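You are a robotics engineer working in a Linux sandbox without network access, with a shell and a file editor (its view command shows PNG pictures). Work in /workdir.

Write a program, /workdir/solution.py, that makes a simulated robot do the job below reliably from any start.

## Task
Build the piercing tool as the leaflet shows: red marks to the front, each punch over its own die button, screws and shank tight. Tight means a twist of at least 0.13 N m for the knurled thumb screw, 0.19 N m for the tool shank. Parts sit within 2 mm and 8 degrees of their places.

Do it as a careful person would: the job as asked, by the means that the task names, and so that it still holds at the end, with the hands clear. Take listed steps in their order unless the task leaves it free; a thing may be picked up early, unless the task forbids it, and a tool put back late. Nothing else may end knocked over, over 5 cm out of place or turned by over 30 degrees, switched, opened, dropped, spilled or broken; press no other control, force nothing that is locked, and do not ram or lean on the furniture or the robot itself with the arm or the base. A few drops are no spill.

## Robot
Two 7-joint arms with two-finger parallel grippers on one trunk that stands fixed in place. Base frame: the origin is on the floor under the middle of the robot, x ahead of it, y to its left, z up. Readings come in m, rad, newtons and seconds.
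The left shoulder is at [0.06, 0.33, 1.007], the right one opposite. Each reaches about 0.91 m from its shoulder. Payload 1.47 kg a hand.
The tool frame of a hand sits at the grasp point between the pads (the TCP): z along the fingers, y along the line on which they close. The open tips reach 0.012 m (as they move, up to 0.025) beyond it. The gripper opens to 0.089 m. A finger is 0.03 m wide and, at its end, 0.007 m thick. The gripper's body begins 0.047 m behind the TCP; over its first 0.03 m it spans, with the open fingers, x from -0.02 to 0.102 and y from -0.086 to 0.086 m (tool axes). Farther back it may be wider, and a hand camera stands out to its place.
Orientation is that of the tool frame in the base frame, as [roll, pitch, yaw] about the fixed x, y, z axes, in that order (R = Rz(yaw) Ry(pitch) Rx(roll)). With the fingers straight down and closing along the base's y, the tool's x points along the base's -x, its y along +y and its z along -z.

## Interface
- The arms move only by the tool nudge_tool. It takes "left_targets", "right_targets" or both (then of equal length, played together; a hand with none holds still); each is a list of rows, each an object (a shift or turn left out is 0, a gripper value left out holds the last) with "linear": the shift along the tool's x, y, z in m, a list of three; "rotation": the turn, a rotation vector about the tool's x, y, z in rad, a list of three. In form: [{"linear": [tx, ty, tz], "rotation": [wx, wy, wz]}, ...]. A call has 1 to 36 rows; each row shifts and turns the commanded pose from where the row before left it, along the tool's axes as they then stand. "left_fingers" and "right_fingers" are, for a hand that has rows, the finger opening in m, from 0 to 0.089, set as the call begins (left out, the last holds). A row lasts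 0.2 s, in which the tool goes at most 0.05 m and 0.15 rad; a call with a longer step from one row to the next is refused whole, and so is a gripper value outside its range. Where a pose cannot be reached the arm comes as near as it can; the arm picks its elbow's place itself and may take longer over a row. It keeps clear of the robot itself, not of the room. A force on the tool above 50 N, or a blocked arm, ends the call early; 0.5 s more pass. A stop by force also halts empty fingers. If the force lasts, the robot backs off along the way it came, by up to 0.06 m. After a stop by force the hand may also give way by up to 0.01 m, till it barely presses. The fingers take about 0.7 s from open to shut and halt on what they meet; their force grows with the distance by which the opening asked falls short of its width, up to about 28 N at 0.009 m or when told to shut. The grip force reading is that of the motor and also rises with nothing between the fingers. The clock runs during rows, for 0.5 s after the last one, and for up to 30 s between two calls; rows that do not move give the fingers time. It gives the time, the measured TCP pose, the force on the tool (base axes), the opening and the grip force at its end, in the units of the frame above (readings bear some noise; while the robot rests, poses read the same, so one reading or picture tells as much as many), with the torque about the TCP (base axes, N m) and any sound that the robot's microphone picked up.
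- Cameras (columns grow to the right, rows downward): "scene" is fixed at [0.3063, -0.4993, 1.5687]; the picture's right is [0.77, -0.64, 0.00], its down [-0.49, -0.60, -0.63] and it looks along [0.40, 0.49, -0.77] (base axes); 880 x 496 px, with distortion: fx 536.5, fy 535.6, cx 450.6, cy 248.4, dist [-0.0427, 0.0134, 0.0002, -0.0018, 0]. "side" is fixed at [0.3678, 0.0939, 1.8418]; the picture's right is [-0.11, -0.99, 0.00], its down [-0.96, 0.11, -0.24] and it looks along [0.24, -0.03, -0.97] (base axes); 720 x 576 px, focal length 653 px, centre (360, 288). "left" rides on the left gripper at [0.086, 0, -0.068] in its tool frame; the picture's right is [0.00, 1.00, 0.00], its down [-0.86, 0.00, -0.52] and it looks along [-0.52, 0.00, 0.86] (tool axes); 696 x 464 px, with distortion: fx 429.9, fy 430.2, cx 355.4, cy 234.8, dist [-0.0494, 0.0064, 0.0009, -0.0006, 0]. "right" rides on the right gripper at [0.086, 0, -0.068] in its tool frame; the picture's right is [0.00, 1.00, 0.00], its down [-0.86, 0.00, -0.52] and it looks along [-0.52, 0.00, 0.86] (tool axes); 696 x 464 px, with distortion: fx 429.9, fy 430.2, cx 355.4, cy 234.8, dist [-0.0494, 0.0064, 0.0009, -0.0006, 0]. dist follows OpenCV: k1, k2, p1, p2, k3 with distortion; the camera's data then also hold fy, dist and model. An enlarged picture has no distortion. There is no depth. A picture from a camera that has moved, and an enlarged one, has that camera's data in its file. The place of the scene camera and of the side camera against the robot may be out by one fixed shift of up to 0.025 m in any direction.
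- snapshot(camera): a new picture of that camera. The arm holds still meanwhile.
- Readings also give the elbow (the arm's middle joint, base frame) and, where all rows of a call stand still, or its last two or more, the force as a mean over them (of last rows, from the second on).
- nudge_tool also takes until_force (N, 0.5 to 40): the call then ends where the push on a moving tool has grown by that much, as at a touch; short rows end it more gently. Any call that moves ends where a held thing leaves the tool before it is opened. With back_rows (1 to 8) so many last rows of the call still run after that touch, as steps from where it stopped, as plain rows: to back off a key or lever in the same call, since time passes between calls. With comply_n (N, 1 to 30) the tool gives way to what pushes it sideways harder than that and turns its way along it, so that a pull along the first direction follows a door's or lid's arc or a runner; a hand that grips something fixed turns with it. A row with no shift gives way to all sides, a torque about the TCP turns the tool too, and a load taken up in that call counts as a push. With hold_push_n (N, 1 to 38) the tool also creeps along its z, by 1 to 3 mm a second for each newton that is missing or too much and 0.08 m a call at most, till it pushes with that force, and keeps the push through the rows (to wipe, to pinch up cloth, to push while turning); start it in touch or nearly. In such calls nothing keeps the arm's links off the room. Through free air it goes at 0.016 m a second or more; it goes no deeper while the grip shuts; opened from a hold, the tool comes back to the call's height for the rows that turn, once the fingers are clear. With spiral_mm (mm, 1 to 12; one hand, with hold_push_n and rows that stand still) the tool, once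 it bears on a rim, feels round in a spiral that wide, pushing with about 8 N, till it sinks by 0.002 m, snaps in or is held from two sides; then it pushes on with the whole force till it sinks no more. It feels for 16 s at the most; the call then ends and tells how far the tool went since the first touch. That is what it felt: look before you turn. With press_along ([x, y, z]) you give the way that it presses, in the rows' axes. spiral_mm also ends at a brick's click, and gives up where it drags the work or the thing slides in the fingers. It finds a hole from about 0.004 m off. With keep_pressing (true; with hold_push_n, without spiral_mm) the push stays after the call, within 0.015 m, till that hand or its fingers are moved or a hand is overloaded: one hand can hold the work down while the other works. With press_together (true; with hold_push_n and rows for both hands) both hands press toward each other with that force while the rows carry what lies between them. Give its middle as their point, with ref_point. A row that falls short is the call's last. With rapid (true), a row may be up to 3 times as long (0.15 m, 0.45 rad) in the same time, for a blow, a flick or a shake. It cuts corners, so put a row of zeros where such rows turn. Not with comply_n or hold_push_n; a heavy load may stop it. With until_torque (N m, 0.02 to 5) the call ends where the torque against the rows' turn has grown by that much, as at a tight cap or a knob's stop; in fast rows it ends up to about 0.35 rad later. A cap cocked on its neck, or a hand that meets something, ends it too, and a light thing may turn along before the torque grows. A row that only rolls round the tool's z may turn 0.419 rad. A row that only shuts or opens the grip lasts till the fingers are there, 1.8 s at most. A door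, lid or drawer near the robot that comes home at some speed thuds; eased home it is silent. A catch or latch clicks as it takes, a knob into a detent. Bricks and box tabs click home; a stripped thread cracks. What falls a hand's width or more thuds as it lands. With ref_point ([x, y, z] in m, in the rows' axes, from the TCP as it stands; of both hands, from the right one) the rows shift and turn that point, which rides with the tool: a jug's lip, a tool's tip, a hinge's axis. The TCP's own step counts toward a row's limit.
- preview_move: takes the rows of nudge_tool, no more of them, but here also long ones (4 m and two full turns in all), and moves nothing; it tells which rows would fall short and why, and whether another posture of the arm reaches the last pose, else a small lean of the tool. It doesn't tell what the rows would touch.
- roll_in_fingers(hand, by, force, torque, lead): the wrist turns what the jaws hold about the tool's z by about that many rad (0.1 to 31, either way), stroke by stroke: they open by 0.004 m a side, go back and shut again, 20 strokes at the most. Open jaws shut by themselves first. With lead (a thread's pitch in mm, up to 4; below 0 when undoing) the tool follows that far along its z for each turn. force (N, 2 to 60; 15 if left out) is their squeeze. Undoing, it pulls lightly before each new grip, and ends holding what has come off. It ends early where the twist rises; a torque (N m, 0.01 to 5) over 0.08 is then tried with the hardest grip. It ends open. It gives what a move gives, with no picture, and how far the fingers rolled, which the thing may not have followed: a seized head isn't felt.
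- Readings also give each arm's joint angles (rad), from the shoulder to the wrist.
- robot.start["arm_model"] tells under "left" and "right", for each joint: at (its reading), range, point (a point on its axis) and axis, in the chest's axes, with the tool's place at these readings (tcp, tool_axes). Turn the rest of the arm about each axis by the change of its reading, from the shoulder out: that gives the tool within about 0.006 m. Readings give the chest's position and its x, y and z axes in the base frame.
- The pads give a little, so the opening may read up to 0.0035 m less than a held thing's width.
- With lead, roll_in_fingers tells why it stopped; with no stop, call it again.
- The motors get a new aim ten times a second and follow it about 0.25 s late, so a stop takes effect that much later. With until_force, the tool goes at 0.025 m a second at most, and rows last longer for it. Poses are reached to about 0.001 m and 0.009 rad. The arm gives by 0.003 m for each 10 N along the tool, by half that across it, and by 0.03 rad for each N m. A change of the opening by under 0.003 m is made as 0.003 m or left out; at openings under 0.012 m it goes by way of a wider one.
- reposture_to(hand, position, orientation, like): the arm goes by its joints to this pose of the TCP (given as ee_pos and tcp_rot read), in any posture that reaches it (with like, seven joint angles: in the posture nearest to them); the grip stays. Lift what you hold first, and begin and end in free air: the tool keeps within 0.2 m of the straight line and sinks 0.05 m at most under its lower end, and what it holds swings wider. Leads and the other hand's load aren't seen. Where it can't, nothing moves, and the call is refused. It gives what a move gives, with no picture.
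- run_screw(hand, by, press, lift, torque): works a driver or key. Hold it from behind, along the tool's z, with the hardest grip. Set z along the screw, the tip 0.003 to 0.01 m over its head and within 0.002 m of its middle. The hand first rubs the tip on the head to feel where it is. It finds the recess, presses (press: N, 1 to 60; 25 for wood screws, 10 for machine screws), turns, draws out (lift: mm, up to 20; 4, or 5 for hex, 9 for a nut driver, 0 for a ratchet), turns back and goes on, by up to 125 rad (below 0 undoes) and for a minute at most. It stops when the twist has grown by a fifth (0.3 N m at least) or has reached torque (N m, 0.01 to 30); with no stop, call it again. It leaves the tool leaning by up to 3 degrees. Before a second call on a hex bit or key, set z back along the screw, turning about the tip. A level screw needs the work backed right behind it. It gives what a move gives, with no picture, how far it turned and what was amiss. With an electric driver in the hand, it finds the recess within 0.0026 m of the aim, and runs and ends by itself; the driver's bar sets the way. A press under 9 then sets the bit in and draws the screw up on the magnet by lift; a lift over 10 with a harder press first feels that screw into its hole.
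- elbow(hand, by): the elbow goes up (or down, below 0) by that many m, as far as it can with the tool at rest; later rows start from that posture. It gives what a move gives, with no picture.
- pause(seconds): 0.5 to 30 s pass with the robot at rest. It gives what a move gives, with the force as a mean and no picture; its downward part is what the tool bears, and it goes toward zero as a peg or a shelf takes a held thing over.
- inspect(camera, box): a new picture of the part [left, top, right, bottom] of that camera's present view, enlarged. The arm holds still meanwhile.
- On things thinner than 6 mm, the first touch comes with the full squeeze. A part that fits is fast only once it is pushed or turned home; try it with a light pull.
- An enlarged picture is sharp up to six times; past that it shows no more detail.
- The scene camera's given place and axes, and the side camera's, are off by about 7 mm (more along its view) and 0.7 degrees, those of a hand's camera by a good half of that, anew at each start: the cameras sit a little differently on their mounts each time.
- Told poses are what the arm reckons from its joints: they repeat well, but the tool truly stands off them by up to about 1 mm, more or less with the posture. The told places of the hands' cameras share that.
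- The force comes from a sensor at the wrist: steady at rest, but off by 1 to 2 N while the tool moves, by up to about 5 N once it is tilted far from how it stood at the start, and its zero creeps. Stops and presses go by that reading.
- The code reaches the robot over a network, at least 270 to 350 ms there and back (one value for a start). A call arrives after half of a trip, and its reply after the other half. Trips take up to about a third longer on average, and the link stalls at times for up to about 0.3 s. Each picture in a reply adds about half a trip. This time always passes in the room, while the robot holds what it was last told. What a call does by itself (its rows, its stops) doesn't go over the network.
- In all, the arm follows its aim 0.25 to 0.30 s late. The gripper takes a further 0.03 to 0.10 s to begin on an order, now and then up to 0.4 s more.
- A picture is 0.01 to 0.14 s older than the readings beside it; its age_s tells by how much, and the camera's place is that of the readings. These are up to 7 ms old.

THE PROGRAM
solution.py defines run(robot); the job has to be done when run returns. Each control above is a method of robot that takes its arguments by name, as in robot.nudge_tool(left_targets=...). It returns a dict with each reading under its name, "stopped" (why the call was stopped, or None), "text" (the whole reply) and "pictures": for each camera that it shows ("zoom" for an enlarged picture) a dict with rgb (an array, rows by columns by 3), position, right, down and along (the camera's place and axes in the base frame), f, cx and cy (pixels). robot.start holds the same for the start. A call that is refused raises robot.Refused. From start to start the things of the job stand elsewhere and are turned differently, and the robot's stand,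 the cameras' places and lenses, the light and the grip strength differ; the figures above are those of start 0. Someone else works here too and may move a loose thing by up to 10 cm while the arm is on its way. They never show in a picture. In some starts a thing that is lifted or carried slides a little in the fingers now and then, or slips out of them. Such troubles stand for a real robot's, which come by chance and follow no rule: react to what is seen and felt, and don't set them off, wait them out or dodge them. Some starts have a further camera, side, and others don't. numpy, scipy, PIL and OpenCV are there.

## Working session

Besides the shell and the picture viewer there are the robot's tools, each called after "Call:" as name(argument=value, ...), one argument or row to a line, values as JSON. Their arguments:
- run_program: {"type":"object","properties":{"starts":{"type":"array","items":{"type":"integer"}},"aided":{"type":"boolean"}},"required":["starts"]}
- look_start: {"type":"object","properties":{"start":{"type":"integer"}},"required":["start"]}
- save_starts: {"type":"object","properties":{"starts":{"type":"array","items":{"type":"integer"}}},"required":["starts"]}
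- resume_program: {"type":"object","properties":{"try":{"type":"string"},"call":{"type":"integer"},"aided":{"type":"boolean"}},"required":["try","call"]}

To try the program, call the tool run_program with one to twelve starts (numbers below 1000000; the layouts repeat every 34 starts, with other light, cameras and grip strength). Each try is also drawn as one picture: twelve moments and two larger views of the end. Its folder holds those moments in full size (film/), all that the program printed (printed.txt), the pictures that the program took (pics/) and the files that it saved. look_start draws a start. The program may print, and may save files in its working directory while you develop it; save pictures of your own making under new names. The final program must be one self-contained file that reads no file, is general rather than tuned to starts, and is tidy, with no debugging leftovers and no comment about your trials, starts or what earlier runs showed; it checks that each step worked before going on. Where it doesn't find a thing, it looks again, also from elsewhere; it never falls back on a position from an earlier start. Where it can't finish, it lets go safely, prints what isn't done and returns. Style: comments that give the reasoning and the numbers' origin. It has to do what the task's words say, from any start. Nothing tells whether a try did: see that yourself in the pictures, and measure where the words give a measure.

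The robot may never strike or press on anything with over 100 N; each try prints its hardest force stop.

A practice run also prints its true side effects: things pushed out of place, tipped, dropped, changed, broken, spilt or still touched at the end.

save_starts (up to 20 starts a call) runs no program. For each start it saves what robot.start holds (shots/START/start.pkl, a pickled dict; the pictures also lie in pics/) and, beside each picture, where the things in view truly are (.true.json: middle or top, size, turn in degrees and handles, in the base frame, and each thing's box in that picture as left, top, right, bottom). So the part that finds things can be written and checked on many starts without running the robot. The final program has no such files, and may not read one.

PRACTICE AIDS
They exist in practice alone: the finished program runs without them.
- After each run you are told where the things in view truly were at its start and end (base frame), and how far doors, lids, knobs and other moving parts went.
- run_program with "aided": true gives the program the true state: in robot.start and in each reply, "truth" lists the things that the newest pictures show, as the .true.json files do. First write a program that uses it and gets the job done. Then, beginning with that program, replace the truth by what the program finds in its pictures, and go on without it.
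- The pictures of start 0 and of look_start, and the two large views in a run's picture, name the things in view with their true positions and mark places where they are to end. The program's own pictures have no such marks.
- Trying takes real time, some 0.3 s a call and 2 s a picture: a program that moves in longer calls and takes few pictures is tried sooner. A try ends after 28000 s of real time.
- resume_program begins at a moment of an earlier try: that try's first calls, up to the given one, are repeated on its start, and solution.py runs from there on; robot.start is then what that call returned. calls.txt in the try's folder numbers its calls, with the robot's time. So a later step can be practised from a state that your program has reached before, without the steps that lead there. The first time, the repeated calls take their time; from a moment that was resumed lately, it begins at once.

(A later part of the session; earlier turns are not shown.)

```bash
cd /workdir && ls runs | tail -14; cat dev/h.py; cat dev/e5.py; cat dev/st.py | head -60; sed -n 170,190p runs/066_start24/calls.txt | cut -c1-200
```

```text
063_start19
063_start20
063_start21
065_start54
066_start22
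066_start23
066_start24
068_start22
069_start24
070_start24
071_start24
072_start19
072_start22
072_start8


# ---- development harness
import pickle,time,base64,zlib,traceback
np.set_printoptions(precision=2,suppress=True,linewidth=200)
def fs(f): return 'None' if f is None else '%s yaw %.2f tilt %.2f'%(np.round(f[:3,3]*1e3,1),yaw_of(f)/DEG,tilt_of(f)/DEG)
def ds(a,b):
    d=difference(a,b); return '%s %s'%(np.round(d[:3]*1e3,2),np.round(d[3:]/DEG,2))
def desc(c,part):
    if c is None: return 'none'
    g=c.tool; take=part.frame@g; push=isinstance(c,(Push,Drag)); goal=c.end if push else c.place.frame; put=c.way[-1]@take if push else goal@g; w=c.gap if push else c.width
    return ('FETCH ' if isinstance(c,Fetch) else '')+'%s %.1f %s az%.0f l%.0f at %s w%.0f d%.1f spare %.0f %.0f tw %.0f %.0f to %s y%.0f'%('PUSH' if push else '',c.cost,c.arm.name[0],np.arctan2(g[0,1],-g[1,1])/DEG,np.arcsin(np.clip(g[2,0],-1,1))/DEG,np.round((g@[0,0,tip_reach(w),1])[:3]*1e3).astype(int),w*1e3,0 if push else c.drop*1e3,c.arm.spare_reach(take)*1e3,c.arm.spare_reach(put)*1e3,c.arm.twist(take)/DEG,c.arm.twist(put)/DEG,np.round(goal[:3,3]*1e3).astype(int),wrap(yaw_of(goal)/DEG+90,360))
class Proxy:
    def __init__(s,robot,n=0): s.r=robot; s.n=n; s.start=robot.start; s.Refused=robot.Refused; s.last=robot.start; s.truth={}
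    def __getattr__(s,k):
        f=getattr(s.r,k)
        def call(**kw):
            s.n+=1; r=f(**kw); s.last=r
            h=kw.get('hand') or ('left' if 'left_targets' in kw else 'right' if 'right_targets' in kw else None)
            if h:
                t=' | '.join(l for l in r['text'].split('\n') if not l.startswith(('left_','right_','time','chest','truth')) and 'joints allow' not in l)[:260]
                print(s.n,r['time'],k[:5],h[0],len(kw.get(h+'_targets',[])),{a:b for a,b in kw.items() if not a.endswith('targets') and a not in('position','orientation','like','hand')},np.round(np.array(r[h+'_ee_pos'])*1e3,1),np.array(r[h+'_joint angles']),'F',np.array(r[h+'_wrist_force']),'T',np.array(r[h+'_ft_torque']),'gap',r[h+'_finger_gap'],t,file=TRACE,flush=True)
            for t in r.get('truth') or []: s.truth[t['name']]=t
            return r
        return call
DEV={}; TRACE=open('trace.txt','w')
LOG=open('log.txt','w')
def note(*a,view=None,shape=None,frame=None,hidden=()):
    r=DEV['r']; print(r.n,*a,file=LOG,flush=True)
    if view is not None:
        im=view.rgb[...,::-1].astype(np.uint8).copy()
        if shape is not None:
            pts,ac,f,w,_=measure_edges(view,shape,frame,0.3*MM,list(hidden)+view.fingers)
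            for p,ww in zip(view.project(pts),w):
                cv2.circle(im,(int(p[0]*16),int(p[1]*16)),16,(0,int(255*min(1,ww*2)),int(255*max(0,1-ww*2))),-1,cv2.LINE_AA,4)
        cv2.putText(im,'%d %s'%(r.n,a[0]),(4,18),0,0.6,(0,255,255),2)
        cv2.imwrite('n%04d_%s.jpg'%(r.n,a[0].split()[0]),im)
def snapshot_state(job):
    st={'things':{n:{k:v for k,v in vars(t).items() if k not in ('shape','grips','side_grips','thread','name','seat','guide','entry','drop','turns','twist','leading','stands','rests','reversible','lies','play','is_punch')} for n,t in job.scene.things.items()},
        'scene':{k:v for k,v in vars(job.scene).items() if k not in('things','parts','base','rack')},
        'arms':[{k:v for k,v in vars(a).items() if k not in('robot','wide_view')} for a in job.arms],
        'pics':[{'f':a.wide_view.focal[0],'fy':a.wide_view.focal[1],'cx':a.wide_view.centre[0]+.5,'cy':a.wide_view.centre[1]+.5,'dist':a.wide_view.lens} for a in job.arms],
        'rack_seat':job.scene.rack.seat,'job':{k:v for k,v in vars(job).items() if k not in('robot','scene','arms','left','right','held','arm') and not callable(v)},'arm':job.arm.name,
        'held':job.held and job.held.name,'n':job.robot.n}
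    pickle.dump(st,open('state_%04d.pkl'%job.robot.n,'wb'))
def make_job(robot):
    if 'STATE' not in globals():
        DEV['r']=Proxy(robot); return Job(DEV['r'])
    st=pickle.loads(zlib.decompress(base64.b64decode(STATE))); r=DEV['r']=Proxy(robot,st['n'])
    job=Job.__new__(Job); job.robot=r; job.scene=Scene(); vars(job.scene).update(st['scene']); vars(job).update(st['job'])
    for n,d in st['things'].items(): vars(job.scene.things[n]).update({k:v for k,v in d.items() if k not in ("rests","stands")})
    job.arms=[]; job.pushed=st['job'].get('pushed',False); job.scene.rack.seat=st.get('rack_seat',job.scene.rack.frame)
    for d,p in zip(st['arms'],st['pics']):
        a=Arm.__new__(Arm); a.bias=np.zeros(6); a.shift=np.zeros(3); a.load=None; a.offsets={}; a.tried=[]; vars(a).update(d); a.robot=r; p['rgb']=np.zeros((a.size[1],a.size[0],3)); a.wide_view=View(p,a.tool,a.mount,a.gap); job.arms.append(a)
    job.arms.sort(key=lambda a:a.side); job.right,job.left=job.arms
    for a in job.arms:
        if 'fence' not in vars(a): a.fence=0.55
    job.arm=job.left if st.get('arm')=='left' else job.right; job.troubles=0; job.held=job.scene.things.get(st['held']); return job
_look=globals().get("_look",Arm.look)
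VIEWS=[]
def look(self,*a,**k):
    v=_look(self,*a,**k)
    VIEWS.append(dict(n=self.robot.n,arm=self.name,tool=v.tool,mount=self.mount.copy(),told=self.told_mount,gap=v.gap,in_hand=DEV['job'].in_hand if 'job' in DEV else None,held=DEV['job'].held and DEV['job'].held.name,focal=v.focal,centre=v.centre,lens=v.lens,
        things={n:None if t.frame is None else t.frame.copy() for n,t in DEV['job'].scene.things.items()} if 'job' in DEV else None))
    return v
Arm.look=look
def guarded(body):
    def run(robot):
        job=DEV['job']=make_job(robot)
        try: body(job)
        except Exception: note(traceback.format_exc()); print(traceback.format_exc()[-600:])
        pickle.dump(VIEWS,open('views.pkl','wb')); note('END')
    return run
CHAOS={'arm':False,'rng':np.random.default_rng(1)}
_follow=globals().get("_follow",Arm.follow)
def follow(self,poses,fingers=None,**o):
    if CHAOS['arm'] and self.load and len(poses)>4 and not o and CHAOS['rng'].random()<(0.8 if len(poses)>11 else 1):
        CHAOS['arm']=False; k=int(CHAOS['rng'].integers(1,len(poses)-2)); load=self.load
        _follow(self,poses[:k]); self.load=None
        _follow(self,poses[k:k+2],fingers=max(load+8*MM,0.013)); note('DROP at',k,len(poses),fs(self.tool))
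        self.load=load; return _follow(self,[self.aim],fingers=0)
    return _follow(self,poses,fingers,**o)
Arm.follow=follow
def truth_note(job,name):
    t=job.robot.truth.get(name.replace('left ','').replace('right ','')) or job.robot.truth.get(name)
    note('truth',name,t and (t['centre'],t['yaw'],t['tilt']))
_find=globals().get("_find",Job.find)
def find(self,part):
    try: _find(self,part)
    finally:
        key=part.name.replace('left ','').replace('right ','')
        note('  truth',[(np.round(np.array(t['centre'])*1e3,1).tolist(),t['yaw'],t['tilt']) for n,t in self.robot.truth.items() if key in n],'mid',None if part.frame is None else np.round(part.middle*1e3,1),None if part.frame is None else part.frame[:3,2])
Job.find=find
_read=globals().get("_read",Arm.read)
def read(self,reply):
    _read(self,reply); self.torque=np.array(reply[self.name+'_ft_torque'])
Arm.read=read
@guarded
def run(job):
    if job.scene.base.frame is None:
        job.survey()
        for th in job.scene.things.values():
            if th.name not in TRAY_PLACES: note(th.name,fs(th.frame))
        for a in job.arms: note(a.name,ds(a.told_mount,a.mount),a.shift*1e3)
    for part in job.scene.parts:
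        if part.done: continue
        snapshot_state(job)
        if not job.fit_part(part): break
    snapshot_state(job)
    if job.pushed and job.scene.parts[-1].done: job.put_rack_back()
    job.stand_clear(); print('undone',[p.name for p in job.scene.parts if not p.done][:2])
STATE= b'eJzFvHdcVEvyPjwEkZxBQERylpzD1JBzDhKUHIaMBAVEHVFUgmIAEyiIIKioCJhlGgwgYsCAAqKCBAGVoKggAr8h6N7dVY73e/fzvvMHzPTprvM83VXV1V19Dok2h9YHN/vZkC2dSRdHDIkMjs2e+U7r5xsbSPmWuSgoxjciMDuTNzI+IjpRwds/KiZQISI+PC7ENybGNzE7k9k7JtA/KjI2LibePy57H6XFbM3szMWRAXNV9mVb4VKzjaj8srdnO2ZLW1FZ0VrRbssmMmQuCohLjA6caUQdpJWdtmPuOk0mlV62ra2t5TTlM/vHCheX7ZdmREJVWydC5SyANjjfd3p6CA7oDZs0TBThHYa+bk1EvdAXMVuO3hNTZ+u1C/UsfnaOQD7lsObF6dyj8Owa256+SwZkw2hO8rWJIrLQ+Iz0IbBrL9YoXN0HuAU/w5BNgRGbSRs3w2pDNnERkZ7INMONyPLvzHgoWNf172xnSL+Gdh1TlF7bNARv3CvZPzn544NrY7cdcOyBtLly1DNf72hKr3gxVTA+YDHuypsT91BEzQ5D8iciflJEwqG02oc8Mj2HtX/5vnTqyD/Fuig2zjcyABMsy/ZP+oShTqSvTjuaTBqAgRZq3Zbqqer2hLvP6OzegN5cOWKarzfRvu+8walh/TeiY4tl7t6EcGmZZQfDGqsLrrrvWB1EhZ+aB+uFNj8innz7h2AXhwf6BoUHxmHCFTi6c394Uy0kZSudNC0f+ilefjtv64OvH36Uox/1flxvPGZy8dNk9m/gDMO0LeudrLY/hUsb4+sfNmMtC4Olr0hr1n56GhxHX3Z3fRqCUiaGzHPfRqsPrS7JTa/oAae5ckQ3X+/wxMvC9AgL8mEfWd3kwWYgm7H2NnpYkHnl8vi1rNjx0/N9y9/jzBryh32bSR8S6x0d7hsXmL0jc3FUpPesCqdl0gX5hocHRs58iw2kXA2gfKMNiIoMnCkJJkbFxsVmr86Oz2QNDwyKEw6IWhcYLhwdEolN+neWelWts/yY2O8tdZuGgoOU3LnfWmqEp1ao88SfkSbqpBF104h6aUT9HUT8DiLMMGGLCQkm/i0qVWrfh7ozu1ENT9ShpO19sH+eiof0I7tIz7cgvnS2HE1rzdV7MU8lrtFTYNfOfYgdJG8r7DyMF0xsZ8ogFJCXzVNZVLB09T+iwhJN0T+KxxaeG9j/85j8f+k9iTo7/psIQ0BI4D8l4VowsW0hEm4mRW0LkTA8LyTcsOsfkGCPiYqPDBCeoeIXHxcX9Q+MZDKgwlBtAS6JAn0MX0srfsuFO87ub3D5hWZxxK6J940J/J+QeR1DtHNfgMzZ/iQv04yTvyWj5a3+D8lE+YVHUazkf0Hm/v1d5EMLkDkRWTycY7D1t2Ssaej/GRmeuJgQ38jg+HDfmP8JoXMvjBvJCxAiks9107emo98Rih78sPwfEWKlBI4h0dGBMf/UAah/dstYyAFMTL9tWcgBfH8yzm8+/k8cwOwcGUeMj/ATjvWPCVyHzUU6X9Xhi3I0HB5jPDBEwSC0q5XNplEYVqzZ3PfW+y3Q0bVlU8qROhNf+QSlnvJNKrWK9eJIaM9gsX7nWWise7K2JFMcsd/ObdhxURhp5DB8np1aVL9tddP9e6NCpKPEAP6+FMWixONEzkxqP+W/RuTJv4jIjahw2dsoFf7N2ubm17/VDcEBLxxK3HhBmk3y2Qx8jcI2VxtjbfBVf59kJNULq8uH22eG1Kz6mm21Ly+kt/qQD9NoIra0/pH+J5YocsKZSppWE724bXrynpE2usg8fXFGzjkP56QytX+gnGxzYQ/FzmKjYygzLTYVcnX3DnuROlRy3/1k4dZ/aWeIeMTrCXIvJDydLUfNtXP1fmhnOdPyiCtHr8GtYeGNn78m4QtHlLdFXvyXdu62m/obc+wvqLDPxz1/g8vvLE37aors1wUs7cLte1N1x0p/6zNYQ2z+GRfm6PhIf6IwMSo8IDDm/85DivX2gYU8hkva1ycLeYytlpev+EkP/C2PQTz+VyJMczHDLJ3/Ow+mhGrzhcIFXQfbBcOFoY9X2vVF+/+et/g3Hszz8cI/JPIhNdZloVBBdaXZ6oVC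Ba5X+f+UyHys8IdEfrfGx3Pk+rkWd/12jc/Qe6OCW+Lhb9f4fYePPtz5h+vQWSI7Zi0kjYhPm7f2v4QJ/5BLQ/0TR9PE33PZG3Jo9/eax7/lsmjqZdM/4sLi9/eWOVbyy1PEuzpRn6KKx6kdA9Chov76Dos+2H+v3DRh+wbS2ZqWHN8xgEJy6PaJUuoJh59c9jg/EDjbbtBHPrgJ2bKZWb2f/aHsgXH2hKQjMAreSx6jEDlVRn/QSulvBwj/IsIYFxUVLhxL9I38g12D3w1HT+87+2uEt78djmpnfr7dDo9+OxxsHMl/vH30q+GIz1wU6x8YObc3GOfrFx6YTcwl8hjRUyXlvJrZ6pmNCGIzaX1jImb2DqRndxMjZ/cQF83OQdmZdNEha6PiYrP/m/9iK5o5/qX7d7MlaZw+C8tT3zlcFmpGCUnF8kaCw/C78pbhUUv3baXAlqdaWKXZjm4angl5tWYUbgac8nF2vAQ9TaIvxje2Ifmnh3uXlYzCIVm+nKcMLeBpiO9rLbuLYp9zfjR4+PvyizwTjYMNL2A991mzzqRbiH/2wqe53RXGWULevgmBC5P6XWfXtV/YmkwZzFlOqdd+Ds5JribjluEi9MTGj91NuwV92uUUJ37gA5DzBRRfir9BFzTHbgSc6oOCtPLO/pzHoM/4/Hi0fh+sbjelSWDqBosjJMkb2+oRpUcoFbvRcGqDc21pH/iquCjJnlRFK4wE373RkIX5/2geD5ojFREVEBjuPaO0vyD1L0390WhOiMAPYT977Ef5D7I/bvajJ3/8/i8QgTv8V7cP/9n+FvMc2NCokMhfK1bqLFitjeqL6XuJXyFrpiOnW1CxLYHL9+Y7JFCauSlfGUe4PqtfTxC+8VPHoPwX8F4fZEE6TFMzexO6GIpP/eUQU1stnumNHUbRu3fI7DGOoq+Z/094zVM77aqCq5Hacry7ORFH+M/rPZV6bIMPTiHFyONU100Y/ut6YLf8+5Dt39AskDb6/7o+t7sXS4yKnw2G/hsazRxzvt8ZzqwA2tiQgB+G/LP/Zww5k9YvxPdXjOnmxCrJxrOLvc2TRc3+iptHtTWRz/PTo2FDbMhOgMP29G03hFvu+6wwwx1VrOTeO6WmMqdai2KJIUFxC4DFkYr2xaV/J+OqPAYOT/MgHOnSszM6AnOtacOjfAOybTNpMVUzeV3tkGzPIKwkLPPikVoLX3ldvDhON0EM3ynO8y/a4OCAcu/J+mSw0bT5dpYScIzzV1UEFcajpma8RwBPM9oVW+sedaoJ8IGnCIv9kmHVo9Zg+Z5BZE+QiuAp/kPVXBQUFeMfuABZ1dlPFzp8aOZzBc39/jRHli4uKmZN/ELN55qdhPczvuNd7bxdZc81pwn2jc42g4uHn8rrHf2QSYdpIKuybnyWXvUczW2VdyPtqjtryfmPoas495ZwOQ1hzayPuQ8Z4W8nTo4Mw2AyqHtdbZi72+LYuCjKWn5mcGh8QyIWHJugvKJv4W8H4YSwRMWja76wWvCNAkduEwh+6I9iet0Gzdp5BhM0wWBsasfwiTI2Nxmq1l508EWHW5hFJwWaURb1QcOvh5sgqvlC+tGKIDiz85FGxNtBZLeaKtC16A/Hhi7aNyaMgndmUzwoKDYwbjb7RaRZCPiX0x5LZ2bScr3K0BF9W2jhfVXJ8ugWnvRmKwtToTJazxUcQilHvvSes/UqbZrHe0bOkXE+B1+YnJGDrCffpYcf3yKTvyvc13p1Dn9py9zMjNMSiWDdYon+BDhx1UIIFZozj89IJPbftH2vY4TexuiWPWrdSyZpMDgcDdZGCVtuzZRD/LO5eimf2la50NjjcQGhnUGRFpCQ2P/1VOtevJtStluxkj1579Q8whYUSWv7hwjTFkK4yS2jrH9mhf7QNzqiNwa9ckg+SDx7Ho9j7D+yMo4RVVZEzZTDtO9cvXHt0UfKS06ScQU+7KL3hZC+9fu09Pzz5GA/Btpewkn8oTfzCD02EKbfe/wZwpqFENbu45odvXflyWdPG9oCzXOqV0pnDpFJZrusBXt1UOnAhplyZLp/rt5VI7mdm93cKKMc//lGNQFqK7ezPS07hP++VsCx4IobPmRyHiG7u/94kNQfIaTEWpQ4nqKeqyl+eEZTFzQoHmRu9rJv8Kfi76bbV7thdxN0Js04hLb/MIjhnwh+TAg/6v8on5eHiqJnTP6PnV1gpP+PmaRw/CoxIa8T5meS2JCkX/kx6tTZ7aaQvySAiby/Sv+yX6aeu1cT1dz/uTAlLio8wDuCspD+1YTyr+7hPCaceeejAXBsiy1vCniHeLaL91mldyAr2SFeed6LsFFnZ8YUZYAm9cffJ2yxB1X8Ha3ccSPE9ZqF3e6VDnokXaH3mscB5Fm84ywp7Y5mUB2m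yAFFK7JQq+v5PxrQzEXYOLk8T6VEvvZBbs/uM0VFvkP610x1rZI6EOd03ZWCrRehccXjknEKTic21iLFHAek2qG+tELED6368kE4Rk4B8Y6WLNeid4Uydf9tDpR2OaJK+MjId0Afdl/5rF7lH+IMp6y5ZsP338/8uBbH3t0kC6jRZ9F2EnMG3L2RyVQvG+AeGPNX6HRDlc+ZCX2TJihlZ7uLFS3DnM39VlrOtvMHWa/pg0SlGe/DtJWQE7R4siYfD6e2a5nIKq1EZ/a+aGydNkFCYUuc96sIo4WlWXbd/dzMZAo5j3Cb1J2NwPK4BlPBoAFMmdKqujr7o+tl6/xWWooBz+DrJ/cbHDCkZStYxb4J04D4B9789WwEsDwp2C0SYwnGtNTuqZ2RiHS6U1WFfRrvtpSqMR+MMKQVP3w3aaliDxfeLd0be80QLJvZkgxWmcKmexJfjg4FoTs1H0KXbWeAxNfrzibtVsLCxtu6uMZFDdrGPloe4bIHbvbMQeHTWsC99GEUFa8hOq6Ua9DEaIyIOlVrH5X5YPXbp10Bfp4E8PAT27HliDMQclRYH24fw5NG73/kzOnHp1yoPHF3LR61FdcP9bS7YEkrqWlMbSZAFf4NmcxjAs7HltsZt2rC2KQdXhACEJ8iiUvAkRPZ6hRWa9cAhjScUoBziZEwwgl3TVk1aFL80WRxrkQvOTxf0MmaTxttNf9+7Qu1Efp0JYrhxCMFDH3DHbyZQ+SVBBxzp+DSMEXAmb/0w02qI3bp5uN4a3WQwb3vvjvsAm8OkpT2PFbEkkZfdSo3TALh9gtrfKtXBxw3tZpLlw5Ku1dKVVICMPap6ADbFkUwP8f8IPGOMRZTYXmhKB+KlGy3vn4RBcAJStQqx6ui6JAAvYSbHqCyo3HqWzUeduXc22WUY4AljbA2gieIFXBjT/NPuFD67bAPf/N3U7RV4anOHemVEH2MeeL6qAl0VzB7fzbHlBa3/PTkVm3A8e3csotbCXCEJymsa0bJtRGbTsndNYaJIaWD65ERSDgRByrsCVjStOTLo79KI5zP28lPOhyAs3+486r4IihjfO5ZOWyGBsKq/Ld+cAZm8qb1joLSWNJaLHX2SWoArunLSE++KOCSqdbrmvGg5aHbG253EiDAp7NK7oAlSuVg2OK0QgJLGu7tVy/W92Qcu6If/WteSv+9CFek0UCXdbaszbEkIJuxvVplO62BW7C+xeuqCpY0ew3tLn0+wPWNWIUFcAPucsw1caNxMq/rfgdRDjxyjDRX7bkrAxUKBXn2AbZY+mZe23u3URhwNXBPKogdSBtYUqKodVGvxZdcXIk6ChEodIrndgS+Gg7YwsiKhS2dfQjSLQC3QlxZKUkLcJ9fBn6hFYNYfZKcx0k3KBfY2azwUBryxppeW9QYYkgr+8wo05TNgXCLu6bYjcUBx8B+MnlACvJyvg/sinUFUsZV/gem5iB097PyyzIsq5c12UycZpSlaMYw/dfVHECqT1Hx9lFHl79EEt6dV0AsMopnjWs8QOe7jPUaQyxp9jJrL/sYTONxypvMxhcLAO4WsUPx+yIwptI9vnejMsLpHrIu0qBBSSN9B42HdbDmrJScZo4tFDt1f7GiYs1ywD2QeOl7kwOVvDoWmHNLGYka5LWkPTOBZamJj20MdDGkyS4ydQUZEcDppFrW3KIH0rtCbqkjSkhRdugKR6sdbOVxWqlrYw4dxJVxZ/zMsHyvvkvFrk9GUDNeLHf2nCaqWbZr3MLWCKllXuAWyNIAiVGxKTKvOfRmq0fXFXFhjekivRMKg4KIUPc2j3NYA0hReNN1J1SRQJfaZNZ1Z+hx6KwZpARNrSXT1K7iuhjSwpZt8Y67pYFwiU2vXQ5yAwkkYqLWKKGCtbVlo8pS6KnBesdXtvZQOpbR6vsGq9/sZR4nbpwaxRO8VCbeaSsDbtpD0t1NFukwbXZk2WwM5X0fQOKaBuqtuenzsQ/Lhzxru2Civ3QFIoSnCU/TUfwc7SLZFmACPPK6nbrMHh77XbEMdtUEcem9En0JlhjScr5FOtOMKwGh9FLnpwaKZS1luHPJQhzdXppR5JpsBmu1JHie8ipDXhiOno8Za16QzTGtEL1Lsagaia3nb54n4yojNq3plkJleVIvgpeKQDAV26f1U0qQ2b2rkrRHE0vfqkt7b9PIgs+jSb72SwSE26fjvJZPBOGXh50/m6ACjvqVPdYDfnCoUQ0GLLH0TVb/jm3WdRF4JrP0fflOAuBsFDQWZcgCmW9TQkKqMWg9TSVxuAlDIwkpBV73w7IsfKXKNj8VwG31qnhL+IKvWfW4YPyyIYK8XK/pfBO0Q0BlhxjyBnfLJVI8vmYY0sokvr2dPCaACGYNYZ2KakBqb2ffukgXVMxZz78scgVC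i2UE1YASbFa7zr3lpSMGU5Il1/Mva27hCZtGZAVSNKHMzt2dS2wJSo39Tif8RROOOfcrrE91gOv9dWTtIGsMaaVVr6g/nqCHAkS4ouVmCGsH9vOpnLBGS1iT5RNvqEHBCF1uFkEVHO97cqkPY2EL2+lcWMiiikhCLU4e6qJQs2xIpEbEAG0PZWZ+t9gOOd5ekz/k7oQkNLQdb1vYYfTbM9mjYyp75BDu5f1dY4kcUGOw7fILTor/V7/LdlFZAjUb5SgG3jCCk2dZ0+Q+22CNQuqlXMNRHoTjK4uxWDVIxkXmR53eyUnxAqtubeGeIuvtWjFQXkoNbM6ZqyxGtTCYXqS2Vi/5StHaw6o+osuZgMRk64TfoYFGspSuXXxpi5R4255lCXfjd8tEf24cfoDH0LcgtkcGMqpAsl1p94FLFEjP0/UP5CqjGloD/2tteMhv2JZY1qkCdC8Pj0s/s8f0lidvED14EW6F5NHNLpTZGQ2MCdqrI1mtZNuMXlo4HbROLfKNOqwxXDIajMNjeaSk1ProPFlE6mzQEiaKIVy0QPXjFUPkl3YWX9NTxOGOZ85Ky2R+oCqElX39WPomW91P9ciLMstI7uCozaZDuEuvReS5xZDUt6zuPiUF4H6hJvptNw+qkez7kJLCjeXfHhR/kLJQBYLct8xEF13AuV16/FH7K77scx6XoJ4AaC15x0xjSIUcaXa+5GiVx9JeFy76yjpVVFM0XLeTltL7CVures+boT77m2O3W/Wh4Fud2r4wfeS2UWRz6nFTrFHIUct4ns2PcHQxiTgrKsRYE6k55WuEVIS3edffNoe6lWcOO+EtkALv0sbUVKx+KysOvXXbmB3hYm+Wlx7iRdy0+q2TMmpIoP31p/Y4T3jEn1j7XcQEpPdETtyJtMNiunp0+JibNsJ9W5Z4fiUDcF/PYTmgqoGG8V00dN6WYGqwN5S2RBfpPhn/FHOOgGFZYTlK18/eVUKkyE4mLW05YKxxbtyE7ND+V873jUPtgcMzoPYDvRRKqzm2+s5RJQxpbu/at+oyLkY13dwcGdJ6SNpeQovNWQa1xMn3b7nsCykqF809V3LBpHtyZdE7Zwymbo1lXWtjWBCpgUX74E4xxJ1wtIntgBYauuP7rnvYA56O6fc/ut6NZ85/bF1TjBVbykpsGREmUexTIOHirZvi0KJIxb2tjBLp9w+ZV1R/wdcr1DvUbHIAt3wGLUbEhTUDxusMdxyktK5qKhC+Oonn1hjfuXydKtonsPOdn6kF1Fyh2dCx+hteYmqzebSXHpYtTOnRs/JSPLbXlpTDPWYgrbVbbdF+YWQyen57Y58LvLTb+7H8iQfU6KoKKY3aYjFdFO68+r0cNPsfsPNS1IL3MbRqL4VVAfddLoOV2Qea5A0lXl70ha6Lp8v5ypxmmQbGb8iWDqWnwuEyaWdOLmWHMlK+/40sK/wmy/qz3G8+cSilTF8m6NEOs+ftnUbh+/bRF883H4dTKQ4WR0htMJtvPDUKX660pU8GPoErsxUaYDaZIPDlt+VFVNcXcXI/h/c12mKW62+CR4Dua7udo7PsQjkwyPxmRwtRz8iE9zCbF+F+9XMj87nakJaJ2V3Qz3XJP32mBc3kWKvuvJ9P+XbDxKqI21MVb+FrfEceR/Ft9DCo+W2oXB+iYUhf7j/YDbyhNp92ORUhO6GZb90gmDyTV/2ZXf2PLKsA+usOWyjfL8n8Lqtq+VMosXIg9gLPc/hR/kPojyzrj577j5v/qIeaXd8rXpP6+Ee7uaHLf93jcyqqFb+c9FTSdgT0vgopaA+2o9gjph6yUa3okNmUT4f2NOw9eyi58v5tFOZzmjbj5jjQnqnZ3Rwxl0sNlfyl6P9/86ihK34J6jcZVPhrBjVUbabpX/Onc7veoVq/FPnDyuWrjer2ZmiBjLqOEXuDGeB6vyQUhfAizu2k11kuDkh4l2eoXdoInqSyZLDu+4fZKCYUFkQ5nzrFz6dOAVcwmzqdQ2lKaWobaoahe4beMVyajvdA7UBUKRPrIFqf5rAff78JmHZtHpM60gvqXQb8y127EK9K12bh8WZ0Nu6Jlyb1W8SXF35pk+w5+F59i23nxj44mnh42fJ6fch6nPR5+4FuFNxZuWwJ1/s/0z3bBVnO5UifzNtUB8wlQefSkKEuCzadyZI6XD77M0/613xp6CpKU8pyoiF1OCrEOHT1gvo/lwqthvh9fLSurD3zpzLqgJ/ya0XFOGzOMcoIfzsCc/V6IO+WcHkMcXLuRgGzIxGIMRKPdj/tW2t3DySMB1MzKSMxSX2c6v7dJlh8ueXlfcpIjDWsK0hY1YW+Ca/39fnSjKhuUE1vn+xF+bcfBOeqnIOqQ+Ih1xL74L5ZSvY1LXFI0q1xNTzSjdJbro9Ocvzh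SIRTQKaFRlDNPiW4cG405MKSPTNJlAbJx2sLpZzguoSz9oe8HHwBT1GUWLoR8DDmzZSjbU5z9arSvuuFD98k44bXjcv066DE1XuYTt3LIXPmEtzzhm7iKw/PZ82izwl/+Yr/H+RGJdikn83cuf9S6Q4eQwf06Fv9s/fC6/E+nz0PTdUTYMz31Ew5EFjn6hVRpRws8cwi4/py1QftbEBwr0AwNft68tbqwmZb7yx884/caF7b95pHBv+D3OgqjeQxMkXi6T0cx+qESWgP9ZKptvwLeNLWhPP634RBd5vETDksF5yrx508odt3uJqMI8lc969WR2PyUiPT/hfIaGm5j3FdNX7i9DzCUZoHVxpt/we5UdZS6rEZicnPNJja8yRR5tVrRnEiyWSf9X3r+LJMQcNAaaYcJkvm6j23TYz6yLCRjCsgMVV/FkCclhyv6kWT8fGT592r6Dfi98yfTcPhDNav9KX+I62MD91OUchfJqj+BXTPeZ+XwomVPw7RIVoP5ssilN+fXz0ulnzRBYFRTp9xm3p/HKKDsyfaeagov72MbD5f8a5Hd5nFE44W9ML8ITr81dA2Z8pvlGFb8ugNwx+e/F0AX9z25uMfSm/CS7qQLRWcQ4huWaUCdWQ9iDEd2N9wpQuaNsrrKYx3of2h6c4tOQ/QWCVP14n7b5GctUjcZZ16pJ6gejZqSx+wDPDTDhsR8Zyo1PjSnm4kZv1kZZrgn+ELDE3DcEL/MLEM/4vEcujun/PrYtvhwIBD81nl0OxfxxGp2aG5M27r10nj0HwMykuFRJXe3zGFd1Ul8Yd936EN1zjF87I60B2xs34PWS8C2XzvqVnvwHTcatDUAQzc2j3WqOugp88H7x0/oIaOs7cMbOWzgbVKPK8OU9pN7ZV5QZEDw2Mez/cm/FmyOPQEBsi1fYdev/A3g4BHd1l2rHqHhDutP0wc6EBbjl2+8DLrAlAftA+aObiau5TMLyZojhoDDYOXawaCnXd41f1zwSBZ66iOMw5Ej180tc+067dYEUda9Q7c1lor86SV/xnIM7+zwp/JBeljkTVH7QBX3rpPhZESsL6vH19bZwyffE2vBwwFILVex8Zz9QC3Dh2kWvrEBWPJVpwz1bU41R6K71c30mc6Ai6hT/mjqwk4KvsmOUwEoti4VoHM5apw6PE3S54MJ6xtRq+AxQ84reHu0kPcn+44A+4xudBD2QQUNV4+jzX1Qxuv3tHqCeOBlNDm4vcqDljS1nY0rh6zgtC89U7ULvaAcz3zki9XA7xG+qgGTgehp03ka+XlDiA78ECanQFLmqWiELUWhz2ExlcGfNd3Bdwrevw5UyVwjguruVYfivSYD5DynogjPw3tjo22jljSijUjjw46AHd08tNDtQaAo0rY5M9mBME2GY6bWFchjXPCb6gbzOFeT0QAXziWtOwTZvjcMVso6Hhz8VIaP5CodssOKChDfv9j2UvnnJHgRI6hVr4R2LO0TLPs4sDCVquTn2LsAndNOXi2s5hBjVsAbd0FI8g+5a3R88wTsR64uNfiuwk8DApIOk6ywEqN4TY8ij0yiMcxVF0KPWGCcPa1q7ani0MTMrN2dtRCdvr8N8frnVE1t/SJ4UDMRFvVG7vxAH3IUUuMckBqCNeo1hudZITG+BS/ZhY5QMHqwZYlQ3Rwq3e7reQ01iY5LvnrteKNeHQ31/+1ZIABClvv0xLgqQXJEqGckRyCsONc/olzV43RA1p0b3I/VkrR/mRmmZLfN/LdRf5K5UUWqEw/JrVDmB1SMq98Zh/xhLYToWnLcjSRsIyohe+WpRhMS53vR04cpUd3lVMc1E0JyJk6eV2hyHL0RZ9W+MgzT2C59CyhKd8GmdwNduWMx9oCVaB1xdXS2iF7/JVpdw1ulHPrbKOMpzbiPuGdST5kD5KV46bTQ0bopb+FTJYh1rZPT0S4sPZXC1S+eaTtqNFSkN1jSHvFUw5pHd6oHObhDMyXOvx9Oe3Rg8mnw5YGWGk7l6xIJ2WyKcJp2BrGtdzHy56PYmLyEEeMsWt0dFrtwOCe64Pnx+yRtorrBSkrEQxsLvaXXCoyrFH4PX4dHm0VsIzjF2pgN0fdb7lX36slIFP9uyYc6s6IXvE6L2s4VmrMRSfjjuhKCxROX7jUo04DLIV0l5hRW6CCryc1LDlp0Eu1ZR5Sik4osfHIps4bWFtSzvzPxXQ2KqK7YZ7mu3ZaoOz2Fon8D0ro4l46d7FmA7B/tFme4ZoFaA1yBEV8XowlzSDXKXCJKEo3+Xx9qQxFA4pq1oaJaqHdnrGch7wDYH/3N+5dYTpwYENNnNI+UYxROKWQV5lRi0fejk3Exf0WSNrhRfChr+JIVM7fcxunP1gKck/GlSsidGbnq6ilqlja+7Q85PM9duSd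nnacrcscWWpobbx53BStq62PTFnuDfbPpre7bRRDI+evVisNqGAlPj7cURQcVQIl1YaOt48dkOWpWqEpdRu0S7JrD+/xQJAi9lSk5RjC+xukClwnE1biQ7dctDddFMgb9x6q5QWUXZO+cbBSCRXgdS+MTvBAQEGz3E4wg/c3X7mbhWAmF5i6x91bFOH1TeZhttvGyF5na1pOLye6SdNQIbPWFPw5dL8q+erA4+ELqyJPK2JIK7dVaS7oYgHyorsfX/mqI+meYi7rB8KIpHm2Je9IK7n0i3xJygUqcH8vF0zVjuUtnx0ZdSrFaUIykxHnMQ9JJB0xEqK7WRTR0u8p9H4qD0ft9jCL3TeAW/ZPXsT2Y9lp+WD12OZsHJCHVrZc6ccj+3TRPqsHnGhDm5WamKYWiHI1+e05bgRjBzbkDF1Sw9qIPiCWkuzMA+Tj7twvdNRR9lWW2Hu5uuiwlLmFxmIJZKJp6LIL74gKSC0shVlYm+TOzOLvTT9IIdLQqMCX9W1k6ZMm61rjRVHP9audjM5GMHhPsjPnqCdMPnq/YtF7DawUT+1txQlWPfDWf/7tMImyiFxqPOim/AxvxE+yC5G3h8Mu618cOa8Db2XvFg5+McdiWt97nXGUG7wHOl5dd7VG9oPpT7aFC6EWBrZ6IpMIVJ3raXdM5oaO9jqr76wfMVJjZVymu8VrxYGsQeS5X4FHPqrxb5easUHJV1H/1ksyoHbvWb8anTHoVolvatCXxEp3jkk9a9XiRGOP6VYl0bCj8lS7NYxsQtDj9kH7boUPsCU2nyApK0DTwY29h/UwbYHrwhRvojyMecjoP9fmQy3nTEuecouC5Cc+k3uLvEHnopOAULEBylyrZFxZpYMlLTeuKCdHBMgfHxGf6Osj+4Mh8eLVAuh25xGBCUZ7mDwxVSyXbwLSx+pjMwJlMbWXuL5Glw6864MOJu02RdxfTKyGXqigS/tGZCdMHEDyA7ej8GMp9PQVVcN1bsCQxkO4VDbFZYQMA03WnNmiBdx0ycHTnlqILk/72uqjRpBPKNV7IqWI8uo99MU+r8JgiqhT7yha66PLr5zDGqNxwBih9OjOdgLCHcLlpnU9wG9iEVn//Z0b8np8fENhmREGNtQgxzUQpIbMayfP7OJjQAXDNgYmEjSIquizeSeLE6xUvawZ+8wUBdVV7VtyTxJDWkfZunMDZmaoQ+dgOY3nAJ7btJyrnKCCjuwIfLQi2A42a/mSLpU6IlovfIFNoxWWNBOSfH+pLXreuSQ5rlMVGJe+LNl+yxy9ISfctVdxBc0jW9pOnlmFaq7QOMvHdpIXljacfiM9scoRmTsc2p5vsRgx2sW1qw9aogLTozE9/CII55G1TsSLAQqdDVa99cRKKRIKPZJXnFEDx7iSRQ2FCqhFjsh1xkYYavD15ps8e8nMSh9FTq81AQHtF5rX8qUwmO6fmBqVqzZBRR2R2avP8aJN/gU67qVKyHdC2ILiqeDzosvr+D/RIdM2vE8olyAGNvkDN7a+va2EZPaqXl9Er4K+VzusXqHNibQkrx9Nk9RGJbkHhxW9rJDhMRUPaRYLrLg3VEHMeqABz3241YggZYCmbvB+FxCXRaUaA+x8R82gxMCCfd82Q7S1h2/7HlOsY6Vu5HKqDkYZxP08n2PZEQtEwDWsEIprxR89J6tG7esMJxjW2C3dowGlPnfturZjHfMr3cO1is1TGLiffwn1kjFAG8VMxbKOy6HdI17ecSESKGlcKbd621eycVKm/dqX9hijQLDZuZ3/5Te8tOzJU9Os+gh1Cn/vmFJGR1+lttzYDeiB2A4+vSJDlCdi0JRh6Ywh7anxcIekthJwb1DoUb1jRMF2M3DjQwkkWng8sbmdHTIrl2aUksQgQ89j/ZCeOZY09rjo26L6wA153V6HKBZGLc2zmMMQ9W1dfUy+3A7WLLM/9U1cD7Z+cxEIIGAdY356R/v+RxYVKHC7OFFJuxR1nIrc5xFmgNqDA2QGUjwgD7+z+5axD9gu+UhXsxLraFOpBfPG/mAFKP9UK9XyVg6QyGuGkYvKiLTDhntPLy+66Lz7RriyObTXZ0mmMmDNC24ndg1NlEgjn9PnEq4PcgOSqb0ao4ZH4a8Lct55i6ITX766mDEZwLcrLotSpG0wpPmMuxDdIxmQdFJm54qLmuj7/nJehWYeZM2KXrE6E+C672vt5/UyCGdT5lTvMY0xn5Y2bPrgGSEK0qL3iLsKtBAav1x3/q4eeva+TZ72ghQqqTF/LWGiCkW3Rt81b/XCYhpURTMYKoqkOXFLqbp1Edr8sUy4QQsxKFtHC4fZw4GbvsxMQnZI8Mqd/mAHJwxpBXSZZ316maDc/b7k+wFpQJ9pHbqaNVAF0/iB4WE1qFilG20woY1GHfuZ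TEuxjug8DRc9/VhWG3x0NxE/5XMCSoWMrs2ayPytsb1OviscqeMw1R52hJhLoLazGeuosP3Nok2tNBxgH9d6UQgvhZCEy1ixqgrCPR4O8+rlRixeTPvVzLSB8dHWDlYjLGz2ToI0vsVcIL1nv+B5NiWEWjtxbgdUkNJD0/41lqIQcY07GndZF3wkLwhv0vuMMaZPxY+EXDNSgfKHBbsHlYWh485GocNBVmjlwePWODMb6OZ/5xzjxwOOvmt09VJMsew0u45+zTZVkN6bonlAUAnV5Kz30BDUQE/ThM0LkBQquLrhdswWO7Tcsn34i4U6BtP9S4syLvuZoPLcvYNHuhUAdyfExFqwA6/afu0AYWIlfA/m96sWcUKFzL28S0hYj0KknN4hk1sshVpkCmLCV6oCCaqdqEwkkFb2NIH9oz46YdxZseq+ObqlcmOr3FesPS76Qb4oFhIjKt/XelP1vjR0sPU6bKg3Qn0fV53M3WyIdj+ukxdgXArcvDmdBh5Yh3tT3glLi/jJo5bdZ3zeF+pCh8jeCINoAvKipWd3dXGGXkshvZEcE/S6qsn1dBDWXk3KRMO9ip2iqOXUbuVDBUrQoXB5e+QAAe1YfutBkaguDHwzWNlKtkbdxITQ4AQs/9aBlyvq9yKgGslGP1saRqiJ7wqyfqyM5M222F6RN0Q4abhy4EoP3thm2OfBday1M/g9dhS5qAYtNEnuZyb1oebKqe7j75XQ3uKzYa93KUF687eTL1Y5oMGo6WNOe1ZgSEtx2txy/pMY8oE6YqcaO9SMe60UCtJD91rbqwQnpJCsnFeGj5Ej8uE1mrjIh+WRvt+pyUen+aFlCaODNiul3xLeml2QMkLc+4dbU/MHyEzOfdb5r01Bt1zvS+N9rENcHTqMiUxOBNRiFtqu16EKNSOpt4t5dRAv0+jXdrwjfDkXeGXokATgRJ5rbPj4DiN+oy0Jqki+wI1aonx7Oz9pQMeS5Xv2tRqg3gf8lWuinBDx4xW5S0elgSigvOgZqwhGv30vvXz8Ap4bpPNpFfaf0kY4xQGbrsu8yJXh9csKbTd4uFGizT8TkHVT9lktTawYif6sqHXoEAOqPrP5dF65OiL12g+WacsBz8DIwaAUVyDfeGDq8UESJRje97Ms0MeQtjGbOAjmClA92XMsc7kSIhCt03No1GBHb3kxm6cx8GbqkJtrHYFZ/eWlI4JY2psStjg9s0AeVbNsvhXfh0c4h7qyj1t5gGB0r5L6jDS6UVlY36LpiKrYK7mMXPiwDtAuX/Tg1HgN/pWlffSu65RVh7iBQFHeNP5KrYDsNkN7tNF8g6POiBNQq3d2tQdqYNnCR1fpNhN1YG4trsti5gMcZ8Nk1abFoF7H/Nrjgxgqk3EXT11hDoSG66t5dmNFNd+JguOx1byQZKTAKjCtiHBXgjbXb+GHQfWIYzarHZDdUbkX7FyGILwhpv4ivTwGttoNMd4OphpINKspUWipIfjIPM7v4jGkRA4Fp12uOkFqgmAZzTVPlKTYsyKLSRTLFso6P3vwGiGSzVCGtOMoniQr5PlkrRRE+koSp3TFgTpkg6JrgBnaPflZj/f1a4w5i17B07XejxbZX61nbHkhgXz23SW/piWgDx/4Dct7HBF7uK5qweolSOqriQXNWTEMbLSaN7La9AQRIfF+HksGMyJdEBTcoieHjnHdY5q0NkT22Q8XZxhqokIWd9MUKyymtM+zdywu5UflNpEN6+/IA07ycwW8YEYN9IQEhlglNK3UrZL/RB85htI4WrhhrU9rbW6Ibe+hzB4ee568fUzpP23FNaoT0ihc7pJetJA9NJjGs3xxsUdyw9pMCk80MbDVft4d+WWLEir42mjNfamDjJO3Ffu4Qgc5u7NPMBCtIeWeRpqanSbyzrHRbKjDepyqQ9JDWxkIyIjYm2rhrgwkobPPv31RQnola/pHXeXBWHrJI+pvlijoxDrzzD4sH1L7gUt6v6geMtqaSqV0Sw1IAw99PI4qIeaO0bHShxLQKh8usTbVHj29rZg/Wofle2HXiFZxkza8YtI6KG1pinAXHk5kLhJG3cqB7mxlq4Cm2SCtN9oM3TcRvmymj7VqK+3fdmmDljQ4CjGqkevwiBBfzHOlhoBUo8FzKCwQnlrZt4vWAFyuawt4SIX1QIr9FuHtVN28IKNOf3FEyhqR2pZcuBMGaJRM5/AowRhcMqnCnbNMUem9ptGRq1i7BE9PHeTPDNYCGZuRuxlEirSzbBt8qXRQjJBdwqMCU0j3y/q83E0FKTZa6gybYWWgSuPhrImFNMiYxQg+lzFGpCClaKpxDXTD+fQr1yEXSDod/Mbjgy28P1G3M3tsCdYuwQc25thPk3iZJbe5Gz0o2Pa/eMRtqI2EX6LbL3yY0a6p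u3KJSBjtlk4dRHgspvIs3/xevFJBMhd0aaUXWyOcUurtEyODeMIJIzOrI05whT5abxJ0YJ/gk/6sXKy8jPyRnHcue3WQo5dLoxiOMi+8i/N83SADLqw7HpfxWEGSxMQ16zIHYEhNT+rjWoYl7YPFKeE1Okjm08se9MUK4TxY2fPeCKJzF9DAsiWOILQ78VWFoAPK471QWjrKiHWM2fLq+hV8UkjmwC3b2noDRFpi1N7NpgZTlz3dK4+5AGO7goblHS1k3LY9LM2EF2uf3DnLx2SbAJLJKk8tGKbYQrpZIVcJJ+L5NMLEomoJ+NUOLepkT7gu+1V883NlrJg8Mge5NxoimSH38NA9FgiXVfO1pFgUPETyaJ5ccITLPdNFq+TM0ep3nBGmCiLzh3sDM2mjQ/x/vlSJKmj+Mfugmc+rJMLcY/bUQYnz5XOvFflZ7p/w1/oaa3+W/6g/e4bOPWK+nDYgJPZXT6ovmuMgPfNmolHLk/MHTJNgb+Mmc7TBZv7gqdHP0wOzh3VmziWz0P04wfFvgEM5fpb/G+BQnn+v/wNwKP/P8n8DHLqM7lfHJf5PcAMzGWbe7e09807sbKJGJk1olN/sa/EXh0R6E2deqL7gIbjV+eM3YrugcxtbjpjNPTCpuEpLDO6DpgdPjIvyS5B/jTTX3vZmcDHtlyFwDaIlx1MlE1PkAFdz6nvKMAPaFvtGlmq4F2oEueMnTjaB/v6qN8MV3UjL2fCqMHvZH77wOy4mKt4vPDA224oqky46PpY483Lv+Ewa35iI7FBmmpkz4sTA8JlXtVBFZtt8oI5X+H+SI9Lj'
170 392.1 s elbow
171 397.1 s nudge_tool
172 397.5 s inspect
173 399.3 s nudge_tool
174 401.5 s nudge_tool
175 401.9 s inspect
176 404.0 s nudge_tool
177 405.3 s nudge_tool
178 407.5 s nudge_tool
179 408.8 s elbow
180 413.1 s nudge_tool
181 415.0 s nudge_tool
182 416.9 s nudge_tool
183 418.8 s nudge_tool
184 423.2 s nudge_tool
185 423.6 s inspect
186 427.2 s nudge_tool
187 432.1 s nudge_tool
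188 433.8 s nudge_tool
189 436.8 s nudge_tool
190 438.1 s elbow
```

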